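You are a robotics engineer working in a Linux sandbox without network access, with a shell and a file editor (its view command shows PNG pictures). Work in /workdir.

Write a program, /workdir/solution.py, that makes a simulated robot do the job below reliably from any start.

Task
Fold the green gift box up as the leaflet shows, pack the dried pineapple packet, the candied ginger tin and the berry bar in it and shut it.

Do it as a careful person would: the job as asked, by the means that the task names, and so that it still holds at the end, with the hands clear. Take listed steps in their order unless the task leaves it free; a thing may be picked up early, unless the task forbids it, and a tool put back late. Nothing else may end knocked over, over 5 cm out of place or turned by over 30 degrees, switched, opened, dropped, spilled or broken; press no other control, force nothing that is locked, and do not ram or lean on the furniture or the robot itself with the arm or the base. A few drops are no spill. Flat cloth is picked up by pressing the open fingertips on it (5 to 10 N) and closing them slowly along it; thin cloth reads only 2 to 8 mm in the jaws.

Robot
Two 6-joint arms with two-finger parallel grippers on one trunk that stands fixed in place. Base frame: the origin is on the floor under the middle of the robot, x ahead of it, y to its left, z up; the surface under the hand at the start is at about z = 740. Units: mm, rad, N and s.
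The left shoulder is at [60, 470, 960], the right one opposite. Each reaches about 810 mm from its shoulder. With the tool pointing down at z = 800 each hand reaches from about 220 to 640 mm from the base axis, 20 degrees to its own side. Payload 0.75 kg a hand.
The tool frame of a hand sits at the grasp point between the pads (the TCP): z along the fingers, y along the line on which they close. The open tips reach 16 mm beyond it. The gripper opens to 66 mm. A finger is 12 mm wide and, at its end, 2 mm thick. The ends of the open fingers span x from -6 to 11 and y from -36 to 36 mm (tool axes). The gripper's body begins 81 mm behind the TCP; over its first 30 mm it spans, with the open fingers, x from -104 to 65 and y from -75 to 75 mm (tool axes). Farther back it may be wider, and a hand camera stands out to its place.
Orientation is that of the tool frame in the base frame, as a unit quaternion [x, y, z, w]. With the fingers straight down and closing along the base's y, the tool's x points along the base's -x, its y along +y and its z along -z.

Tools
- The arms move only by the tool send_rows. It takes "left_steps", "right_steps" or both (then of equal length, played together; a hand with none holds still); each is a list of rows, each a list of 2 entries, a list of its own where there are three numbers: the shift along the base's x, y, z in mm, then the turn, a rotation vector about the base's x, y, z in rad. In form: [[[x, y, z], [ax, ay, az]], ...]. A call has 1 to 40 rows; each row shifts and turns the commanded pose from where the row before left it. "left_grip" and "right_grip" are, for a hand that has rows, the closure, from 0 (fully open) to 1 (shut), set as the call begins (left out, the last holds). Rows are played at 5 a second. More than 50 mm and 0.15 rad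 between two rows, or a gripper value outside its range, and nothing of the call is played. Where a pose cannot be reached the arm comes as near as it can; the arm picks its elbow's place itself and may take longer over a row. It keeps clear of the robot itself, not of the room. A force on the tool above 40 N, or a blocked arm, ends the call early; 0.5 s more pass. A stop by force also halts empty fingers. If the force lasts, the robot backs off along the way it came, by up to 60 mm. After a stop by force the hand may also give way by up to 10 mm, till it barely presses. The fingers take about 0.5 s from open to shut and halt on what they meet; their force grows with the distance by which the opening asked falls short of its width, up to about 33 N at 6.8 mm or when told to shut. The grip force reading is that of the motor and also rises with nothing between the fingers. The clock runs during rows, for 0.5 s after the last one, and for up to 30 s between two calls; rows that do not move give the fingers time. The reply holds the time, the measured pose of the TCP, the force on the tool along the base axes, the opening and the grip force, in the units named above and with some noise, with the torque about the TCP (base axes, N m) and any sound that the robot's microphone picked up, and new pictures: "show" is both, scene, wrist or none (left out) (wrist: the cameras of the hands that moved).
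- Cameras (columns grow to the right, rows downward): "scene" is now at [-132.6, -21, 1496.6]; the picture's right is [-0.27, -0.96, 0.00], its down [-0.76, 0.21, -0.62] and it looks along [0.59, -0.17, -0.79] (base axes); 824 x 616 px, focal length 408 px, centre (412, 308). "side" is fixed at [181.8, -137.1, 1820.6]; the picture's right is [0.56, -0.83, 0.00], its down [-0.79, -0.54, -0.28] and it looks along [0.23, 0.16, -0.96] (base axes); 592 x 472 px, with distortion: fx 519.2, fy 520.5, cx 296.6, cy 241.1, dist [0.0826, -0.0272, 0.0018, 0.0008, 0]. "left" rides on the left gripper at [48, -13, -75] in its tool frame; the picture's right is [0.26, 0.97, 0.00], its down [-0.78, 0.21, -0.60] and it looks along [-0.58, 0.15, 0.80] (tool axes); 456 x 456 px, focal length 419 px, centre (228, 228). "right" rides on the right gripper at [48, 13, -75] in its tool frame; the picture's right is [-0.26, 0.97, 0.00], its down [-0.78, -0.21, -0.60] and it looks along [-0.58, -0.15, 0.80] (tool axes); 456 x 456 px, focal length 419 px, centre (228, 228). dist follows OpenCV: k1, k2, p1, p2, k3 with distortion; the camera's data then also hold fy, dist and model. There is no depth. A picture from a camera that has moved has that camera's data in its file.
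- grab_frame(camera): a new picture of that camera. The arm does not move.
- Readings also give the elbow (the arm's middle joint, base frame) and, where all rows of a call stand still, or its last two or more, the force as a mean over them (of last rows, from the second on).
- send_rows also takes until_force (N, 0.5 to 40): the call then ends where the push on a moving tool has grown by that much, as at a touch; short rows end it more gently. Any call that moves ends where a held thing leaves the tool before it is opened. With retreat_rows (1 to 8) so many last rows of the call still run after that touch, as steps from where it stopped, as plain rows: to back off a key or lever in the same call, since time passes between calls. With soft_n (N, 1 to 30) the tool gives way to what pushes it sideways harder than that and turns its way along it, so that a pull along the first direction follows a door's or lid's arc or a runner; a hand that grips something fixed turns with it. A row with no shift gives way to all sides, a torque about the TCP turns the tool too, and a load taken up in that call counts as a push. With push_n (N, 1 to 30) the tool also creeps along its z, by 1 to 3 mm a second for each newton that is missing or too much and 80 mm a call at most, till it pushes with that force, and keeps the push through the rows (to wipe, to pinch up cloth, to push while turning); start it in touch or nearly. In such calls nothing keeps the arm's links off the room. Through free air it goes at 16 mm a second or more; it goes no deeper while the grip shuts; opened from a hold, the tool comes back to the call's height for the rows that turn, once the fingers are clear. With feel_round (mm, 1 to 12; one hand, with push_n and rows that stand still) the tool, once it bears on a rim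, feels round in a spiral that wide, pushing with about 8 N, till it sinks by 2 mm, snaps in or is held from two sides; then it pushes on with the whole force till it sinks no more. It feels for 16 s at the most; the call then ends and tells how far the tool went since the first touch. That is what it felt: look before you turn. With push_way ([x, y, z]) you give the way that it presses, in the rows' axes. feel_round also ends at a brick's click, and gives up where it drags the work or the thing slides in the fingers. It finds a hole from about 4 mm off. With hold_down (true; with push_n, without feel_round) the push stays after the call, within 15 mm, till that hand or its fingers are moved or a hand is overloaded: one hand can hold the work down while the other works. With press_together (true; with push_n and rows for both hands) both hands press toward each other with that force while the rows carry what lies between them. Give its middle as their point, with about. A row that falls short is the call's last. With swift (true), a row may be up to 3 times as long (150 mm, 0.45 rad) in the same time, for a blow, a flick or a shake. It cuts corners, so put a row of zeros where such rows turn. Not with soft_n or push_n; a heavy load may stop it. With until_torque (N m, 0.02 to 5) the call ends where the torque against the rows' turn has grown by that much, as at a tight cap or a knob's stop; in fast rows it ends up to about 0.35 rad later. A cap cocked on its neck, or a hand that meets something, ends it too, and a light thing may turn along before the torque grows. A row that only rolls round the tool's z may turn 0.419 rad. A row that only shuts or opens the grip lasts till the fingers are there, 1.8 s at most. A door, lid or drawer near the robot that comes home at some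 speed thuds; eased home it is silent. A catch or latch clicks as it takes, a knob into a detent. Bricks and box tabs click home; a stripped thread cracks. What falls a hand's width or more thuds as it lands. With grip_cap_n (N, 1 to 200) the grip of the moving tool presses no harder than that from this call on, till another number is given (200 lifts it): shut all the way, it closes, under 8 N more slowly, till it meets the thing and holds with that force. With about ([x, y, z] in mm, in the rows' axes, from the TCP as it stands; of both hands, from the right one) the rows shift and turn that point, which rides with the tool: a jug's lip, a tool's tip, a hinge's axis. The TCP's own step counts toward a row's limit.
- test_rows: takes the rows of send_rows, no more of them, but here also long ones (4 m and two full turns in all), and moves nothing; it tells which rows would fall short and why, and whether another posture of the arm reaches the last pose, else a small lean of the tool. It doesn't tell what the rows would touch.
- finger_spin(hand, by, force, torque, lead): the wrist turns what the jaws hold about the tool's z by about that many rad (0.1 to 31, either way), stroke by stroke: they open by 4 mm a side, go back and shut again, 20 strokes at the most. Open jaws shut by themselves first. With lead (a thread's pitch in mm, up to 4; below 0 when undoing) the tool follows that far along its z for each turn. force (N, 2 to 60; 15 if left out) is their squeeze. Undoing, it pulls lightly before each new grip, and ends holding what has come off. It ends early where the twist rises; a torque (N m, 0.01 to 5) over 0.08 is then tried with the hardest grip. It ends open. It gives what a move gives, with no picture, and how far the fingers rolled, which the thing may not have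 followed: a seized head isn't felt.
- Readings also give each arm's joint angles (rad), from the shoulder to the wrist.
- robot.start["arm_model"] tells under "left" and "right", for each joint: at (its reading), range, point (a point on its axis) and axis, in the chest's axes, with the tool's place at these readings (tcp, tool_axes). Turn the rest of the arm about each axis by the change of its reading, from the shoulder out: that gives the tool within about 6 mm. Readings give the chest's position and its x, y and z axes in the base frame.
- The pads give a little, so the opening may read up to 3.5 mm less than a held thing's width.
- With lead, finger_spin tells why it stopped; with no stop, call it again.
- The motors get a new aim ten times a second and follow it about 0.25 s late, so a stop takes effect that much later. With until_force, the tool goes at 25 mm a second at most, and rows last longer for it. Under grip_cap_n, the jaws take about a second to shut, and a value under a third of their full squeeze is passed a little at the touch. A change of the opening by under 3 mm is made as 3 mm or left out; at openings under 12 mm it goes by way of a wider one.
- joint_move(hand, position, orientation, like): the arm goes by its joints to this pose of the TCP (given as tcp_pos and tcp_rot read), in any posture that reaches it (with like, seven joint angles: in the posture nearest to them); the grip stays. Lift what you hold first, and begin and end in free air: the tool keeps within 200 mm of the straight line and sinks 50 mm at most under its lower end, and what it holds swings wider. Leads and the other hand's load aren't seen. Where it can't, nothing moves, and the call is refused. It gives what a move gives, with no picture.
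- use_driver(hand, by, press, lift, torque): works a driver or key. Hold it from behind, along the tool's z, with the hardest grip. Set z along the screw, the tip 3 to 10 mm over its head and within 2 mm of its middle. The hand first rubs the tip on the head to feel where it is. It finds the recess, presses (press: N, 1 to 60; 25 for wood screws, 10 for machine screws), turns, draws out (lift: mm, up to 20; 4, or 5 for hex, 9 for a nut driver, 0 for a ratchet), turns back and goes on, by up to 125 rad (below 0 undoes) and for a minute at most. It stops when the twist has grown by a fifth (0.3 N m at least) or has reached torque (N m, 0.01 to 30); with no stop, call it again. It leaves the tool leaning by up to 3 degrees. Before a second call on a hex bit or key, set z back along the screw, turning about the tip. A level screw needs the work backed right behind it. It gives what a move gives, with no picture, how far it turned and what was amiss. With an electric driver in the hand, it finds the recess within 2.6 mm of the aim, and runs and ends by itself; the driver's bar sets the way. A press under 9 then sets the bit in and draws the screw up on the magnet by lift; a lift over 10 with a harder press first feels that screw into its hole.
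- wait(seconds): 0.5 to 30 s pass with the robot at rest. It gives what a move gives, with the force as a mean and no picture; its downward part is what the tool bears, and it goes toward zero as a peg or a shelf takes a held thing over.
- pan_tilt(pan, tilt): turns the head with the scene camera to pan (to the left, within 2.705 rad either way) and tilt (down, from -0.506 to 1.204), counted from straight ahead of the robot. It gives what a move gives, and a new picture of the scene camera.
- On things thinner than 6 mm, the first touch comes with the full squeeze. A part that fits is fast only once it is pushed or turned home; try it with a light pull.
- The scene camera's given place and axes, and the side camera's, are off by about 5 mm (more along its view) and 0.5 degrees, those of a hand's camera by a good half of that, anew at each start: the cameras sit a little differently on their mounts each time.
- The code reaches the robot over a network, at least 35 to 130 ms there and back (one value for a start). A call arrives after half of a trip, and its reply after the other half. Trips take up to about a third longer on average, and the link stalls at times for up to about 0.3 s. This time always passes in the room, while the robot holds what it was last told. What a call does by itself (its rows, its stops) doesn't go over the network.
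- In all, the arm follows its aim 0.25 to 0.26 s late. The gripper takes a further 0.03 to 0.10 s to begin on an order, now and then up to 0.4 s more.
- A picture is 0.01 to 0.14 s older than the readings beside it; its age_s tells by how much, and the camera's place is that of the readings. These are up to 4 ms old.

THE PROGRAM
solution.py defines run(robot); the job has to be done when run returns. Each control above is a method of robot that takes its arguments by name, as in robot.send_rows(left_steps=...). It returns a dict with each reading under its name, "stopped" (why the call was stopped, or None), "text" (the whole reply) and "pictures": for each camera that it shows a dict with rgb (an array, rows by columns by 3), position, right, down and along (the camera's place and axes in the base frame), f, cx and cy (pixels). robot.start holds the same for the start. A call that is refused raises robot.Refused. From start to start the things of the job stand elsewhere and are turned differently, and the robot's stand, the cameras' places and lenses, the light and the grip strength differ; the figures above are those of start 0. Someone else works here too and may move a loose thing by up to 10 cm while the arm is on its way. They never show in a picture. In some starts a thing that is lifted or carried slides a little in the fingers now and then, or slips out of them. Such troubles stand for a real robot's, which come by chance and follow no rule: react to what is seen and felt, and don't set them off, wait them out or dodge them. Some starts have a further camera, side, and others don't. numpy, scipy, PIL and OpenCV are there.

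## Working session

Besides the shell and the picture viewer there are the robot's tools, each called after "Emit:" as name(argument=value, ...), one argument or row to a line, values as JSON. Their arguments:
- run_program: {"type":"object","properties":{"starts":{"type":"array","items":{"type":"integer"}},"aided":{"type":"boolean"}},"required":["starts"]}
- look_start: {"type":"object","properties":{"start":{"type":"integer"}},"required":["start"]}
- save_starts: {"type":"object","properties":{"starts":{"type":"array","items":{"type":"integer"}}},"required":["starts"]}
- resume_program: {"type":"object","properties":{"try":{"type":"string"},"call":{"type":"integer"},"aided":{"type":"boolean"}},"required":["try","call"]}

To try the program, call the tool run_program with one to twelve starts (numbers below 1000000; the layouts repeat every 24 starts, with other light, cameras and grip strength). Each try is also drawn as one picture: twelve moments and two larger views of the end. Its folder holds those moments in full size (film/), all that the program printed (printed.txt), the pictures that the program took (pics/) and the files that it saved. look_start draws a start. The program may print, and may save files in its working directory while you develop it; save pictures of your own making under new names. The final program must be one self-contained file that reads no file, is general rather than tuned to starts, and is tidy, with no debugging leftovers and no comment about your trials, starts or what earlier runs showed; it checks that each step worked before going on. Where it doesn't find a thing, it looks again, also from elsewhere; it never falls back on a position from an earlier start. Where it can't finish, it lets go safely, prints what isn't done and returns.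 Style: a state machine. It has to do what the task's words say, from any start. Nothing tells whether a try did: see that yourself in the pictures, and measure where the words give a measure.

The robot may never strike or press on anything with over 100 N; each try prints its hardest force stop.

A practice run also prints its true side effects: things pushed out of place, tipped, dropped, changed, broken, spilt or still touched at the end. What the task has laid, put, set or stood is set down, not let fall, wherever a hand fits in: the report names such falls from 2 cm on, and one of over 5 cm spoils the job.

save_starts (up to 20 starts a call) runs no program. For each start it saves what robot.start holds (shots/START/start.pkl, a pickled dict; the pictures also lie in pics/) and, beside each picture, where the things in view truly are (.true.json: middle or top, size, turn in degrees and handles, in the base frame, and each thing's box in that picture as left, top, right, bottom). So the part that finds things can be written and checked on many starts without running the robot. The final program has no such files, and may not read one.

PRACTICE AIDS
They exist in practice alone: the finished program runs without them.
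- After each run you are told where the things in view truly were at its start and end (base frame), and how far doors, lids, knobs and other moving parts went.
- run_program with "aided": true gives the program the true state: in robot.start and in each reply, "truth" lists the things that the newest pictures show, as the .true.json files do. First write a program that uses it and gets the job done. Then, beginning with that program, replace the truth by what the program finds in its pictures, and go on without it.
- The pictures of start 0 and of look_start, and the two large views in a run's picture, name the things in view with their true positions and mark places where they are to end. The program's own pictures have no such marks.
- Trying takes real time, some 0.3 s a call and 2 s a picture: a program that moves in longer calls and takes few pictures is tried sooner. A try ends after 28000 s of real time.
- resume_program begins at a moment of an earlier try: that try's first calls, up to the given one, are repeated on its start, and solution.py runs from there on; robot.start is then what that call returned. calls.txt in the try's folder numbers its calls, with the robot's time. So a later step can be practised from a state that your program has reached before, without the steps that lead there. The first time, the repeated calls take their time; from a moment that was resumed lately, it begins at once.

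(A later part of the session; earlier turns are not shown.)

```bash
cd /workdir && ls && wc -l src/* && cat mk.sh last.sh off.py && cat src/00_dev.py src/10_geom.py src/20_arm.py
```

```text
__pycache__
an1.py
an10.py
an2.py
an3.py
an4.py
an5.py
an6.py
an7.py
an8.py
an9.py
dev
last.sh
lay.py
mk.sh
mont.py
mp.py
off.py
pics
runs
shots
solution.py
src
start0
t1.py
v
    7 src/00_dev.py
   63 src/10_geom.py
  313 src/20_arm.py
  240 src/30_flat.py
   86 src/35_box.py
   69 src/40_plan.py
   96 src/90_exp.py
   56 src/95_work.py
  930 total
#!/bin/bash
cd /workdir; cat src/[0-4]*.py src/90_exp.py src/95_work.py - > solution.py; python3 -m py_compile solution.py
#!/bin/bash
cd /workdir; D=${2:-$(ls -d runs/* | tail -1)}; echo $D; cut -c1-260 $D/out.txt
rm -f v/a.png; ls $D/s[0-9]*.png >/dev/null 2>&1 && python3 mp.py v/a.png 4 ${1:-0.8} 0 $D/s[0-9]*.png
# offline: nominal arms + box at the work pose
import pickle,sys
import os;src=''.join(open('/workdir/src/'+f).read() for f in sorted(os.listdir('/workdir/src')));exec(src)
class Fake:
    start=pickle.load(open('/workdir/shots/12/start.pkl','rb'))
def world(cx=385,cy=-80,yaw=-90,**ang):
    s=Planner(Fake);s.box=Box(vec(cx,cy,yaw*DEG),{k.replace('_',' '):v*DEG for k,v in ang.items()})
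    for h in HANDS: s.arms[h].goal=s.parked(h)
    return s
def put(s,h,tip,R,gap=0):
    a=s.arms[h];q=a.solve(*at_tip(tip,R))
    if q is None: return 'X'
    a.goal=q;a.gap=gap;o=s.arms[OTHER[h]]
    return 'hands %d box %d/%d fixed %d'%(min(a.clearance(q,gap,o.surface())),*a.clearance(q,gap,s.box.surface()),a.headroom(q)),np.round(q,1)
import pickle, sys, time, json
import numpy as np
np.set_printoptions(precision=2,suppress=True,linewidth=200)
_OUT=[None]
def trace(*a):
    if _OUT[0] is None: print(*a)
    else: print(*[round(float(x),2) if isinstance(x,(float,np.floating)) else x for x in a],file=_OUT[0],flush=True)
import numpy as np
import cv2
from scipy.ndimage import map_coordinates
from scipy.optimize import least_squares
from scipy.spatial import ConvexHull, cKDTree
from scipy.spatial.transform import Rotation

DEG = np.pi / 180
TABLE = 740.0
HANDS = ("left", "right")
OTHER = {"left": "right", "right": "left"}
UP = np.array([0.0, 0.0, 1.0])
DOWN = np.diag([-1.0, 1.0, -1.0])


class Failed(Exception):
    """A step of the job that cannot be completed."""


# ---------------------------------------------------------------- geometry

def vec(*values):
    return np.array(values, float)


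def unit(v):
    v = np.asarray(v, float)
    return v / np.linalg.norm(v)


def rot(v):
    return cv2.Rodrigues(np.asarray(v, float))[0]


def rotvec(R):
    return Rotation.from_matrix(R).as_rotvec()


def rx(a):
    c, s = np.cos(a), np.sin(a)
    return np.array([[1, 0, 0], [0, c, -s], [0, s, c]])


def ry(a):
    c, s = np.cos(a), np.sin(a)
    return np.array([[c, 0, s], [0, 1, 0], [-s, 0, c]])


def rz(a):
    c, s = np.cos(a), np.sin(a)
    return np.array([[c, -s, 0], [s, c, 0], [0, 0, 1]])


def wrap(a):
    return (a + np.pi) % (2 * np.pi) - np.pi


def tool_frame(along, closing):
    """Tool axes with the fingers along one direction and the jaws closing near another."""
    z = unit(along)
    y = unit(np.asarray(closing, float) - z * np.dot(closing, z))
    return np.column_stack([np.cross(y, z), y, z])


# ---------------------------------------------------------------- the arms

SHOULDER = {"left": vec(60, 470, 960), "right": vec(60, -470, 960)}
JOINT_LOW = vec(-3.05, -1.81, 0.035, -3.05, -1.83, -3.05)
JOINT_HIGH = vec(3.05, 1.221, 3.10, 3.05, 2.199, 3.05)
UPPER_ARM, FOREARM, HAND_LENGTH = vec(59.55, 0, 300), 300.0, 199.7
JOINT_STIFFNESS = vec(65, 300, 200, 17, 100, 10) * 1000  # N mm / rad
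TIP = vec(2.8, 0, 16.2)  # middle of the finger ends in the tool frame
OPEN = 66.0


def forward(hand, q, joints=False):
    """Nominal tool pose; with joints, also a point on each joint axis and the axes."""
    R0 = rz(q[0])
    R1 = R0 @ ry(q[1])
    R2 = R1 @ ry(q[2])
    R3 = R2 @ rz(q[3])
    R = R3 @ ry(q[4]) @ rz(q[5])
    shoulder = SHOULDER[hand]
    elbow = shoulder + R1 @ UPPER_ARM
    wrist = elbow + FOREARM * R2[:, 2]
    p = wrist + HAND_LENGTH * R[:, 2]
    if not joints:
        return p, R
    return (p, R, np.array([shoulder, shoulder, elbow, elbow, wrist, wrist]),
            np.array([[0, 0, 1], R0[:, 1], R0[:, 1], R2[:, 2], R3[:, 1], R[:, 2]]))


def inverse(hand, p, R):
    """Nominal joint angles with the elbow up, or None beyond the arm's reach."""
    w = p - HAND_LENGTH * R[:, 2] - SHOULDER[hand]
    upper, crank = np.linalg.norm(UPPER_ARM), np.arctan2(UPPER_ARM[0], UPPER_ARM[2])
    c = (w @ w - upper ** 2 - FOREARM ** 2) / (2 * upper * FOREARM)
    if abs(c) > 1:
        return None
    bend = np.arccos(c)
    q0 = np.arctan2(w[1], w[0])
    q1 = np.arctan2(np.hypot(w[0], w[1]), w[2]) - np.arctan2(FOREARM * np.sin(bend), upper + FOREARM * c) - crank
    M = (rz(q0) @ ry(q1 + bend + crank)).T @ R
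    return vec(q0, q1, bend + crank, np.arctan2(M[1, 2], M[0, 2]),
               np.arccos(np.clip(M[2, 2], -1, 1)), np.arctan2(M[2, 1], -M[2, 0]))


def jacobian(hand, q):
    p, _, points, axes = forward(hand, q, True)
    return np.cross(axes, p - points).T


def finger_corners(gap, side):
    """Corners of one wedge-shaped finger in the tool frame."""
    corners = [(x, y, 16.3) for x in (-2.2, 7.9) for y in (0.1, 1.75)]
    corners += [(x, y, -40) for x in (-20.7, 19.1) for y in (5.2, 26.8)]
    return (np.array(corners) + (0, gap / 2, 0)) * (1, side, 1)


def block_surface(low, high, step=10.0):
    """Points all over the faces of a block."""
    axes = [np.linspace(a, b, 2 + int((b - a) / step)) for a, b in zip(low, high)]
    grid = np.stack(np.meshgrid(*axes), -1).reshape(-1, 3)
    return grid[((grid == low) | (grid == high)).any(1)]


# The hand as blocks in the tool frame: rail, motor, long bracket, camera. A finger is a wedge.
HAND_BLOCKS = np.array([[(-35, -75, -111), (25, 75, -81)], [(-28, -32, -215), (28, 32, -111)],
                        [(-104, -23, -128), (-35, 23, -81)], [(25, -30, -111), (65, 30, -78)]], float)
HAND_SURFACE = np.vstack([block_surface(*block) for block in HAND_BLOCKS])
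FINGER_SURFACE = np.vstack([finger_corners(0, 1)[:4] * (1 - t) + finger_corners(0, 1)[4:] * t
                            for t in np.linspace(0, 1.7, 18)])
FINGER_FACES = np.unique(ConvexHull(FINGER_SURFACE).equations.round(3), axis=0)
FOREARM_RADIUS = 33.0


def at_tip(tip, R):
    """The tool pose that has the finger ends at this point."""
    return tip - R @ TIP, R


def picture_pose(picture):
    axes = np.column_stack([picture["right"], picture["down"], picture["along"]])
    return np.array(picture["position"], float), Rotation.from_matrix(axes).as_matrix()


class Arm:
    """One arm: its calibration, its latest reading and the slack of its joints."""

    # joint zeros (rad), base shift (mm), base tilt (rad), camera shift (mm), camera turn (rad)
    ERROR_SIZE = np.r_[vec(2, 1, 1, 4, 1.5, 2) * DEG, 9, 9, 1.5, 0.4 * DEG, 0.4 * DEG, 3, 3, 3, [0.8 * DEG] * 3]

    def __init__(self, name, start):
        self.name = name
        self.side = 1 if name == "left" else -1
        self.error = np.zeros(17)
        self.read(start)
        p, R = forward(name, self.q)
        c, C = picture_pose(start["pictures"][name])
        self.camera_at, self.camera_axes = R.T @ (c - p), R.T @ C
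        self.command = self.q.copy()   # joint angles of the commanded pose
        self.goal = self.q.copy()      # where that command is meant to bring the joints
        self.load = np.zeros(3)        # the force with which the fingertips are meant to push there
        self.strained = self.q.copy()  # the goal plus the give of the joints under that force
        self.way = np.ones(6)          # the way each joint last turned
        self.trim = np.zeros(6)

    def read(self, reply):
        p = np.array(reply[self.name + "_tcp_pos"], float)
        q = inverse(self.name, p, Rotation.from_quat(reply[self.name + "_tcp_rot"]).as_matrix())
        if q is None:
            flip = np.where([1, 0, 0, 1, 0, 1], -self.side, 1)
            q = np.array(reply[self.name + "_joint angles"])[[0, 1, 3, 4, 5, 6]] * flip
        self.q = q
        self.gap = reply[self.name + "_finger_gap"]
        self.force = np.array(reply[self.name + "_ft_force"], float)

    def pose(self, q=None, error=None):
        """True pose of the tool at the given joint readings."""
        e = self.error if error is None else error
        p, R = forward(self.name, (self.q if q is None else q) + e[:6])
        tilt = rot((e[9], e[10], 0))
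        return SHOULDER[self.name] + tilt @ (p - SHOULDER[self.name]) + e[6:9], tilt @ R

    def tip(self, q=None):
        p, R = self.pose(q)
        return p + R @ TIP

    def camera_in_tool(self, error=None):
        e = self.error if error is None else error
        return self.camera_at + e[11:14], self.camera_axes @ rot(e[14:17])

    def camera(self, picture, error=None):
        """True pose of the hand camera when it took the picture."""
        c, C = picture_pose(picture)
        R = C @ self.camera_axes.T
        q = inverse(self.name, c - R @ self.camera_at, R)
        p, R = self.pose(q, error)
        at, axes = self.camera_in_tool(error)
        return p + R @ at, R @ axes

    def solve(self, p, R, margin=0.045):
        """Joint readings at which the tool truly has this pose, or None."""
        e = self.error
        tilt = rot((e[9], e[10], 0))
        q = inverse(self.name, SHOULDER[self.name] + tilt.T @ (p - e[6:9] - SHOULDER[self.name]), tilt.T @ R)
        if q is None:
            return None
        q = q - e[:6]
        upper = JOINT_HIGH - margin * vec(1, 0.2, 1, 1, 1, 1)
        if np.any(q < JOINT_LOW + margin) or np.any(q > upper) or q[2] < 0.33 or q[4] < 0.2:
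            return None
        return q

    def forearm(self, q):
        _, _, points, _ = forward(self.name, q, True)
        return points[2] + self.error[6:9], points[4] + self.error[6:9]

    def surface(self):
        """Points on the hand and forearm at the goal."""
        p, R = self.pose(self.goal)
        finger = FINGER_SURFACE + (0, self.gap / 2, 0)
        elbow, wrist = self.forearm(self.goal)
        across = tool_frame(wrist - elbow, (0.1, 0.1, 1))
        ring = FOREARM_RADIUS * np.array([across @ rz(a)[:, 0] for a in np.arange(12) * np.pi / 6])
        return np.vstack([np.vstack([HAND_SURFACE, finger, finger * (1, -1, 1)]) @ R.T + p]
                         + [elbow + (wrist - elbow) * t + ring for t in np.linspace(0, 1.1, 18)])

    def clearance(self, q, gap, points):
        """How far the hand with the forearm, and how far the fingers, stay from the points."""
        p, R = self.pose(q)
        local = (points - p) @ R
        body = np.maximum(np.maximum(HAND_BLOCKS[:, None, 0] - local, local - HAND_BLOCKS[:, None, 1]), 0)
        elbow, wrist = self.forearm(q)
        along = np.clip((points - elbow) @ (wrist - elbow) / FOREARM ** 2, 0, 1)
        forearm = np.linalg.norm(points - elbow - np.outer(along, wrist - elbow), axis=1).min() - FOREARM_RADIUS
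        local[:, 1] = abs(local[:, 1]) - gap / 2
        return (min(np.sqrt((body ** 2).sum(2).min()), forearm),
                (local @ FINGER_FACES[:, :3].T + FINGER_FACES[:, 3]).max(1).min())

    def headroom(self, q):
        """How far the hand's body stays from the table and from the robot's own platform."""
        p, R = self.pose(q)
        body = HAND_SURFACE @ R.T + p
        nominal = np.vstack([body, p + R @ TIP]) - self.error[6:9]
        return min(body[:, 2].min() - TABLE, np.maximum(nominal[:, 0] - 165, nominal[:, 2] - 842).min())

    def pushing(self, q, force):
        """Joint goal with which the fingertips, held at q, push with this force."""
        _, R, points, axes = forward(self.name, q, True)
        return q + np.cross(axes, points[4] + R @ (TIP + (0, 0, HAND_LENGTH)) - points) @ force / JOINT_STIFFNESS

    def slack(self, q):
        """Middle and half width of the band of commands that leave the joints at q."""
        _, R, points, axes = forward(self.name, q, True)
        masses = ((0.8, 0.3 * points[1] + 0.7 * points[2]), (0.73, 0.4 * points[2] + 0.6 * points[4]),
                  (0.77, points[4] + 108 * R[:, 2] - 17 * R[:, 0]))
        shoulder, elbow = (abs(sum(m * np.cross(at - points[j], (0, 0, -0.00981)) @ axes[j]
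                                   for m, at in masses[j - 1:])) for j in (1, 2))
        return (vec(0, -0.145 * shoulder, -0.14 * elbow, 0, 0, 0) * DEG,
                vec(0.08, 0.103 * shoulder, 0.11 * elbow, 0.14, 0.16, 0.12) * DEG)

    def aim(self, q, load=(0, 0, 0)):
        """The command that takes the joints from the last goal on to q, pushing with the load."""
        self.load = np.array(load, float)
        strained = self.pushing(q, self.load)
        moving = abs(strained - self.strained) > 0.02 * DEG
        self.way = np.where(moving, np.sign(strained - self.strained), self.way)
        self.goal, self.strained = q, np.where(moving, strained, self.strained)
        middle, half = self.slack(q)
        return strained + middle + self.trim + self.way * half

    def rebase(self):
        """Count the coming rows from where the arm is, whatever it was last told."""
        self.strained = self.q.copy()
        self.command = self.aim(self.q.copy())


class Mover:
    """Moves both arms along true poses and keeps their readings."""

    def __init__(self, robot):
        self.robot = robot
        self.arms = {name: Arm(name, robot.start) for name in HANDS}
        self.reply = robot.start
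        self.heard = []

    def note(self, reply):
        self.reply = reply
        for arm in self.arms.values():
            arm.read(reply)
        return reply

    def synchronise(self, name):
        """Give the arm an absolute command, so that relative rows start from a known one."""
        arm = self.arms[name]
        p, R = forward(name, arm.q)
        self.note(self.robot.joint_move(hand=name, position=p.tolist(),
                                        orientation=Rotation.from_matrix(R).as_quat().tolist()))
        arm.rebase()
        arm.command = inverse(name, p, R)

    def line(self, name, poses, step=25.0, turn=0.1):
        """Joint goals along straight lines through the poses."""
        arm = self.arms[name]
        p0, R0 = arm.pose(arm.goal)
        goals = []
        for p, R in poses:
            w = rotvec(R @ R0.T)
            n = int(np.ceil(max(np.linalg.norm(p - p0) / step, np.linalg.norm(w) / turn, 1e-6)))
            goals += [arm.solve(p0 + (p - p0) * t, rot(w * t) @ R0) for t in np.arange(1, n + 1) / n]
            p0, R0 = p, R
        if any(q is None for q in goals) or abs(np.diff([arm.goal] + goals, axis=0)).max() > 1:
            raise Failed(f"the {name} arm cannot follow a way to {np.round(poses[-1][0])}")
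        return goals

    def swing(self, name, q):
        """Joint goals straight to q in joint space."""
        q0 = self.arms[name].goal
        n = int(np.ceil(max(abs((q - q0) / vec(0.05, 0.05, 0.06, 0.12, 0.1, 0.13))))) + 1
        return [q0 + (q - q0) * t for t in np.arange(1, n + 1) / n]

    def play(self, goals, gaps=None, rest=1, loads=None, **options):
        """Run lists of joint goals, one per hand, side by side; loads lists the push at each goal."""
        count = max(len(g) for g in goals.values())
        commands = {}
        for name, own in goals.items():
            arm = self.arms[name]
            pushes = (loads or {}).get(name, [arm.load] * len(own))
            commands[name] = [arm.command] + [arm.aim(q, push) for q, push in zip(own, pushes)]
            commands[name] += [commands[name][-1]] * (count - len(own))
        self.send(commands, gaps, rest, **options)

    def send(self, commands, gaps=None, rest=1, **options):
        """Turn lists of joint commands into rows and send them."""
        rows = {name: [] for name in commands}
        poses = {name: [forward(name, q) for q in own] for name, own in commands.items()}
        for k in range(1, len(next(iter(poses.values())))):
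            moves = {name: (own[k][0] - own[k - 1][0], rotvec(own[k][1] @ own[k - 1][1].T))
                     for name, own in poses.items()}
            n = 1 + int(max(max(np.linalg.norm(d) / 48, np.linalg.norm(w) / 0.145) for d, w in moves.values()))
            for name, (d, w) in moves.items():
                rows[name] += [[(d / n).tolist(), (w / n).tolist()]] * n
        for name in rows:
            rows[name] += [[[0, 0, 0], [0, 0, 0]]] * rest
            self.arms[name].command = commands[name][-1]
        for first in range(0, len(next(iter(rows.values()))), 40):
            call = {name + "_steps": own[first:first + 40] for name, own in rows.items()}
            for name, gap in (gaps or {}).items():
                call[name + "_grip"] = float(np.clip(1 - gap / OPEN, 0, 1))
            reply = self.note(self.robot.send_rows(**call, **options))
            if reply["stopped"]:
                raise Failed(f"a move was stopped: {reply['stopped']}")

    def go(self, name, *poses, gap=None, step=25.0, turn=0.1, **options):
        self.play({name: self.line(name, poses, step, turn)}, None if gap is None else {name: gap}, **options)

    def grip(self, name, gap, rest=4, **options):
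        self.send({name: [self.arms[name].command]}, {name: gap}, rest, **options)

    def settle(self, name, tolerance=0.7, tries=5):
        """In free air, trim the command until the fingertips truly are at the goal."""
        arm = self.arms[name]
        for _ in range(tries):
            if np.linalg.norm(arm.tip() - arm.tip(arm.goal)) < tolerance:
                break
            miss = arm.goal - arm.q
            miss[abs(miss) * np.maximum(np.linalg.norm(jacobian(name, arm.q), axis=0), 60) < 0.25] = 0
            way = np.where(miss == 0, arm.way, np.sign(miss))
            arm.trim += miss * np.where(way == arm.way, 1, 0.5)
            arm.way = way
            self.send({name: [arm.command, arm.aim(arm.goal)]})

    def picture(self, camera):
        return self.robot.grab_frame(camera=camera)["pictures"][camera]
```

```bash
cd /workdir && cat src/30_flat.py src/35_box.py
```

```text
# ---------------------------------------------------------------- the flat blank

CARD = 1.5
# Right half of the blank's outline. Box frame: origin under the middle of the floor, y toward the lid.
HALF_OUTLINE = np.array([
    (0, -90.2), (3.9, -91.1), (5.9, -92), (9.3, -95.4), (11.2, -101), (83.5, -101), (84.8, -99.5), (105.4, -98),
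    (130.3, -83.6), (130.2, -57.4), (125.1, -52), (135.4, -51.9), (136.7, -48.9), (189, -45.8), (189, 45.8),
    (136.7, 48.9), (135.4, 51.9), (125.1, 52), (130.2, 57.4), (130.2, 83.5), (105.4, 97.9), (84.8, 99.5),
    (77.1, 101.8), (90.6, 107.1), (100.6, 115.8), (111.2, 130.4), (119.2, 145.2), (119.2, 181.2), (78.5, 195.5),
    (77.1, 199.9), (73.4, 201.1), (73.2, 224.3), (71.4, 231.8), (66.9, 238.4), (60.6, 242.9), (52.9, 245), (0, 245)])
OUTLINE = np.vstack([HALF_OUTLINE, (HALF_OUTLINE * (-1, 1))[-2:0:-1]])


def along_polygon(corners, step):
    """Evenly spread points on a counter-clockwise polygon, and the outward normals there."""
    points, normals = [], []
    for a, b in zip(corners, np.roll(corners, -1, axis=0)):
        n = max(1, int(np.linalg.norm(b - a) / step))
        points.append(a + np.outer((np.arange(n) + 0.5) / n, b - a))
        normals.append(np.tile(unit((b[1] - a[1], a[0] - b[0])), (n, 1)))
    return np.vstack(points), np.vstack(normals)


RIM, RIM_NORMALS = along_polygon(OUTLINE, 0.5)
RIM_TREE = cKDTree(RIM)


class View:
    """A picture with the pose of the camera that took it."""

    def __init__(self, picture, pose=None):
        self.picture = picture
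        self.at, self.axes = pose or picture_pose(picture)
        self.f, self.centre = picture["f"], vec(picture["cx"], picture["cy"]) - 0.5
        self.image = cv2.GaussianBlur(picture["rgb"].astype(np.float32), (0, 0), 0.8)
        red, green = self.image[..., 0], self.image[..., 1]
        self.greenness = (green - red) / (green + red + 20)

    def project(self, points):
        local = (np.asarray(points, float) - self.at) @ self.axes
        return local[..., :2] / np.maximum(local[..., 2:], 1) * self.f + self.centre

    def rays(self, pixels):
        return np.column_stack([(pixels - self.centre) / self.f, np.ones(len(pixels))])

    def on_level(self, pixels, z, pose=None):
        """Where the pixels' rays meet the level z, and their depths there."""
        at, axes = pose or (self.at, self.axes)
        rays = self.rays(pixels) @ axes.T
        depth = (z - at[2]) / np.minimum(rays[:, 2], -1e-3)
        return at[:2] + rays[:, :2] * depth[:, None], depth

    def from_above(self, image, corner, size, scale, z):
        """The image on the level z, as a map whose rows run along y and whose columns run along x."""
        x, y = np.meshgrid(corner[0] + scale * np.arange(size[0]), corner[1] + scale * np.arange(size[1]))
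        pixels = self.project(np.dstack([x, y, np.full(x.shape, z)])).astype(np.float32)
        return cv2.remap(image, pixels[..., 0], pixels[..., 1], cv2.INTER_LINEAR)

    def card_mask(self):
        mask = (self.greenness > 0.08) & (self.image[..., 1] > 1.12 * self.image[..., 2])
        return cv2.morphologyEx(mask.astype(np.uint8), cv2.MORPH_OPEN, np.ones((3, 3)))

    def wood_mask(self):
        mask = (self.greenness < -0.04) & (self.image[..., 0] > 1.3 * self.image[..., 2]) & (self.image[..., 0] > 55)
        return cv2.morphologyEx(mask.astype(np.uint8), cv2.MORPH_OPEN, np.ones((3, 3)))

    def card_border(self):
        """Sub-pixel points where green card meets the wooden table."""
        contours = [c[:, 0] for c in cv2.findContours(self.card_mask(), cv2.RETR_EXTERNAL, cv2.CHAIN_APPROX_NONE)[0]
                    if len(c) > 60]
        if not contours:
            return np.zeros((0, 2))
        u, v = np.vstack(contours).T
        height, width = self.greenness.shape
        keep = cv2.dilate(self.wood_mask(), np.ones((9, 9)))[v, u] > 0
        keep &= (u > 3) & (v > 3) & (u < width - 4) & (v < height - 4)
        u, v = u[keep], v[keep]
        normals = -np.column_stack([cv2.Sobel(self.greenness, -1, 1, 0, ksize=5)[v, u],
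                                    cv2.Sobel(self.greenness, -1, 0, 1, ksize=5)[v, u]])
        normals /= np.linalg.norm(normals, axis=1, keepdims=True) + 1e-9
        pixels, shifts = np.column_stack([u, v]), np.arange(-4, 4.01, 0.25)
        profile = sample(self.image[..., 1] - self.image[..., 0], pixels[:, None] + normals[:, None] * shifts[:, None])
        profile, good = profile - (profile[:, :1] + profile[:, -1:]) / 2, (profile[:, 0] > 5) & (profile[:, -1] < -5)
        k, i = np.argmax(profile < 0, axis=1).clip(1), np.arange(len(pixels))
        shift = shifts[k - 1] + 0.25 * profile[i, k - 1] / (profile[i, k - 1] - profile[i, k] + 1e-9)
        return (pixels + normals * shift.clip(-4, 4)[:, None])[good]


def sample(image, pixels):
    return map_coordinates(image, [pixels[..., 1], pixels[..., 0]], order=1, mode="nearest")


def to_local(points, place):
    """Table points in the frame that a place (x, y, yaw) sets."""
    return (points - place[:2]) @ rz(place[2])[:2, :2]


def to_table(points, place):
    return np.asarray(points) @ rz(place[2])[:2, :2].T + place[:2]


def fit_outline(seen, start, prior, scales):
    """Match border points to the blank's outline. seen(x) gives them in the box frame, with their pixel weights."""
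    x = np.array(start, float)
    for scale in scales:
        near = RIM_TREE.query(seen(x)[0])[1]

        def misses(y):
            points, weight = seen(y)
            return np.r_[((points - RIM[near]) * RIM_NORMALS[near]).sum(1) * weight, prior(y) * min(scale, 1)]

        x = least_squares(misses, x, loss="cauchy", f_scale=scale, max_nfev=6, x_scale="jac").x
    points, weight = seen(x)
    return x, RIM_TREE.query(points)[0] * weight


def find_blank(view):
    """Place (x, y, yaw) of the flat blank in a scene picture, or None."""
    corner, size, scale = vec(0, -750), (200, 310), 4.0
    card, wood = (view.from_above(mask.astype(np.float32), corner, size, scale, TABLE)
                  for mask in (view.card_mask(), view.wood_mask()))
    evidence, best = cv2.copyMakeBorder(card - wood, 70, 70, 70, 70, cv2.BORDER_CONSTANT), (0, None)
    for yaw in np.arange(0, 360, 3) * DEG:
        shape = np.zeros((141, 141), np.float32)
        cv2.fillPoly(shape, [np.int32(np.round(to_table(OUTLINE, vec(0, 0, yaw)) / scale + 70))], 1)
        _, score, _, where = cv2.minMaxLoc(cv2.matchTemplate(evidence, shape / shape.sum(), cv2.TM_CCORR))
        if score > best[0]:
            best = score, np.r_[corner + scale * np.array(where), yaw]
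    if best[0] < 0.55:
        return None
    points, depth = view.on_level(view.card_border(), TABLE + CARD)
    near = RIM_TREE.query(to_local(points, best[1]))[0] < 20
    if near.sum() < 150:
        return None
    place, misses = fit_outline(lambda x: (to_local(points[near], x), view.f / depth[near]), best[1],
                                lambda x: x[:0], (4, 3, 2, 1, 1))
    return np.r_[place[:2], wrap(place[2])] if np.mean(misses < 2.5) > 0.7 else None


def shifted(pose, x):
    """A camera pose moved by x[:3] and turned by x[3:]."""
    return pose[0] + x[:3], rot(x[3:]) @ pose[1]


def locate_camera(view, border, place, size):
    """True camera pose from the blank's border, and the border points that agree with it."""
    def seen(x):
        points, depth = view.on_level(border, TABLE + CARD, shifted((view.at, view.axes), x))
        return to_local(points, place), view.f / depth.clip(100)

    x, misses = fit_outline(seen, np.zeros(6), lambda x: x / size, (50, 30, 20, 15, 10, 7, 5, 3, 2, 1, 1))
    return shifted((view.at, view.axes), x), misses < 1.5


def finger_edges(arm, image, gap):
    """Points on the fingers' silhouettes in a brightness image: for each, its finger, its edge and its pixel."""
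    f, centre = image["f"], vec(image["cx"], image["cy"]) - 0.5
    at, axes = arm.camera_in_tool()
    found = []
    for side in (-1, 1):
        local = (finger_corners(gap, side) - at) @ axes
        pixels = local[:, :2] / local[:, 2:] * f + centre
        hull = ConvexHull(pixels).vertices
        for a, b in zip(hull, np.roll(hull, -1)):
            length = np.linalg.norm(pixels[b] - pixels[a])
            if min(a, b) > 3 or length < 20:
                continue
            way = (pixels[b] - pixels[a]) / length
            normal = vec(way[1], -way[0])
            along = np.arange(7, length - 7, 2.0) if max(a, b) < 4 else np.arange(12, 130, 4.0)
            line = pixels[a] + np.outer(along, way) if a < 4 else pixels[b] - np.outer(along, way)
            line = line[(line.min(1) > 12) & (line.max(1) < 2 * centre[0] - 12)]
            found.append((side, a, b, line, normal))
    return found


def finger_points(arm, views, gap):
    """Silhouette points of the open fingers, from pictures with changing backgrounds."""
    brightness = np.mean([view.image[..., 1] for view in views], axis=0)
    change = cv2.GaussianBlur(np.log(brightness + 10), (0, 0), 0.5)
    found = []
    edges = finger_edges(arm, views[0].picture, gap)
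    for side in (-1, 1):
        own = [edge for edge in edges if edge[0] == side]
        line = np.vstack([edge[3] for edge in own])
        normal = np.vstack([np.tile(edge[4], (len(edge[3]), 1)) for edge in own])
        grid = np.mgrid[-30:31, -30:31].reshape(2, -1).T[:, None]
        step = sample(change, line + 3 * normal + grid) - sample(change, line - 3 * normal + grid)
        offset = grid[np.argmax(np.minimum(step, 0.5).mean(1))]
        shifts = np.arange(-6, 6.01, 0.25)
        for _, a, b, line, normal in own:
            slope = np.gradient(sample(brightness, (line + offset)[:, None] + np.outer(shifts, normal)), axis=1)
            weight = np.maximum(slope - 0.5 * slope.max(1, keepdims=True), 0) + 1e-9
            found.append((side, a, b, line + offset + np.outer(weight @ shifts / weight.sum(1), normal)))
    return found


def finger_misses(arm, error, points, view, gap):
    at, axes = arm.camera_in_tool(error)
    misses = []
    for side, a, b, pixels in points:
        local = (finger_corners(gap, side)[[a, b]] - at) @ axes
        ends = local[:, :2] / local[:, 2:] * view.f + view.centre
        way = unit(ends[1] - ends[0])
        misses.append((pixels - ends[0]) @ vec(way[1], -way[0]))
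    return np.concatenate(misses)


def calibrate(arm, pictures, place):
    """Fit an arm's errors to pictures of the flat blank and of its own fingers. Tells whether they agree."""
    views = [View(picture, arm.camera(picture)) for picture in pictures]
    fingers = finger_points(arm, views, arm.gap)
    shots = []
    for view in views:
        border = view.card_border()
        border = border[::max(1, len(border) // 250)]
        if len(border) < 80:
            continue
        pose, good = locate_camera(view, border, place, np.r_[[12] * 3, [4 * DEG] * 3])
        if good.mean() > 0.7:
            border = border[good][::2]
            near = RIM_TREE.query(to_local(view.on_level(border, TABLE + CARD, pose)[0], place))[1]
            shots.append((view, border, near))
    if len(shots) < 5:
        return False

    def misses(x):
        error, out = x * arm.ERROR_SIZE, []
        for view, border, near in shots:
            points, depth = view.on_level(border, TABLE + CARD, arm.camera(view.picture, error))
            out.append(((to_local(points, place) - RIM[near]) * RIM_NORMALS[near]).sum(1) * view.f / depth)
        return np.r_[np.concatenate(out), finger_misses(arm, error, fingers, views[0], arm.gap), x]

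    x = least_squares(misses, arm.error / arm.ERROR_SIZE, loss="soft_l1", f_scale=3, max_nfev=12).x
    fit = least_squares(misses, x, loss="cauchy", max_nfev=12)
    arm.error = fit.x * arm.ERROR_SIZE
    trace("calib", arm.name, len(shots), np.median(abs(fit.fun)), np.mean(abs(fit.fun) < 1.5), np.median(abs(finger_misses(arm, arm.error, fingers, views[0], arm.gap))), fit.x)
    return np.mean(abs(fit.fun) < 1.5) > 0.85


# ---------------------------------------------------------------- the box as hinged panels

def mirrored(half):
    return np.vstack([half, (np.array(half) * (-1, 1))[::-1]])


def make_panels():
    """For each panel: its parent, a point on its crease, the way from the crease to its free edge, its outline."""
    front = [(0.1, -90.2), (5.9, -92), (9.3, -95.4), (11.2, -101), (83.5, -101), (83.5, -50.6)]
    tuck = [(73.3, 200.7), (73.2, 224.3), (71.4, 231.8), (66.9, 238.4), (60.6, 242.9), (52.9, 245)]
    ear = np.array([(83, 52), (125.1, 52), (130.2, 57.4), (130.2, 83.5), (105.4, 98), (83, 99.6)])
    wing = [(76.5, 101.6), (90.6, 107.1), (100.6, 115.8), (111.2, 130.4), (119.2, 145.2), (119.2, 181.2), (76.5, 196.2)]
    panels = {"floor": (None, (0, 0), (0, 1), mirrored([(85.2, -50.6), (85.2, 50.6)])),
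              "front": ("floor", (0, -50.6), (0, -1), mirrored(front)),
              "back": ("floor", (0, 50.6), (0, 1), mirrored([(83.5, 50.6), (83.5, 101.4)])),
              "lid": ("back", (0, 101.4), (0, 1), mirrored([(77, 101.4), (77, 200.7)])),
              "tuck": ("lid", (0, 200.7), (0, 1), mirrored(tuck))}
    for side, s in (("left", -1), ("right", 1)):
        for name, parent, x, outline in (
                ("front ear", "front", 83, ear * (1, -1)), ("back ear", "back", 83, ear), ("wing", "lid", 76.5, wing),
                ("outer", "floor", 85.2, [(85.2, -52), (135.8, -52), (135.8, 52), (85.2, 52)]),
                ("top", side + " outer", 135.8, [(135.8, -49), (140.9, -48.7), (140.9, 48.7), (135.8, 49)]),
                ("inner", side + " top", 140.9, [(140.9, -48.7), (189, -45.8), (189, 45.8), (140.9, 48.7)])):
            panels[f"{side} {name}"] = (parent, (s * x, 0), (s, 0), np.array(outline) * (s, 1))
    return panels


PANELS = make_panels()
CREASES = [name for name in PANELS if name != "floor"]


def spread_over(outline, step=7.0):
    """Points all over a flat outline."""
    grid = np.mgrid[-200:200:step, -110:250:step].reshape(2, -1).T
    inside = [point for point in grid if cv2.pointPolygonTest(np.float32(outline), tuple(point), False) > 0]
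    return np.vstack(inside + [along_polygon(outline, step / 2)[0]])


PANEL_POINTS = {name: spread_over(panel[3]) for name, panel in PANELS.items()}


class Box:
    """The box's place (x, y, yaw) on the table and the angles of its creases."""

    def __init__(self, place, angles=None):
        self.place = np.array(place, float)
        self.angles = {name: 0.0 for name in PANELS} | (angles or {})

    def bent(self, changes):
        return Box(self.place, self.angles | changes)

    def frame(self, panel="floor"):
        """Turn and shift that take a panel's points from the flat blank to where they are now."""
        parent, crease, outward, _ = PANELS[panel]
        if parent is None:
            return rz(self.place[2]), np.r_[self.place[:2], TABLE + CARD / 2]
        R, p = self.frame(parent)
        fold, pivot = rot(vec(outward[1], -outward[0], 0) * self.angles[panel]), vec(*crease, 0)
        return R @ fold, p + R @ (pivot - fold @ pivot)

    def point(self, x, y, z=0.0, panel="floor"):
        """Base-frame place of a point of a panel; z counts from the middle of the card toward its inner face."""
        R, p = self.frame(panel)
        return p + R @ vec(x, y, z)

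    def way(self, x, y, z=0.0, panel="floor"):
        return self.frame(panel)[0] @ vec(x, y, z)

    def local(self, point):
        R, p = self.frame()
        return (point - p) @ R

    def outline(self, panel):
        R, p = self.frame(panel)
        return p + PANELS[panel][3] @ R[:, :2].T

    def surface(self, panels=PANELS):
        frames = {name: self.frame(name) for name in panels}
        return np.vstack([p + PANEL_POINTS[name] @ R[:, :2].T for name, (R, p) in frames.items()])

    def tool(self, azimuth, elevation, roll=0):
        """Tool axes for a hand that leans toward an azimuth of the box; all in degrees.

        At roll 0 the jaws close level and the side of the hand with the long bracket is uppermost."""
        return rz(self.place[2] + azimuth * DEG) @ ry((270 - elevation) * DEG) @ rz(np.pi + roll * DEG)
```

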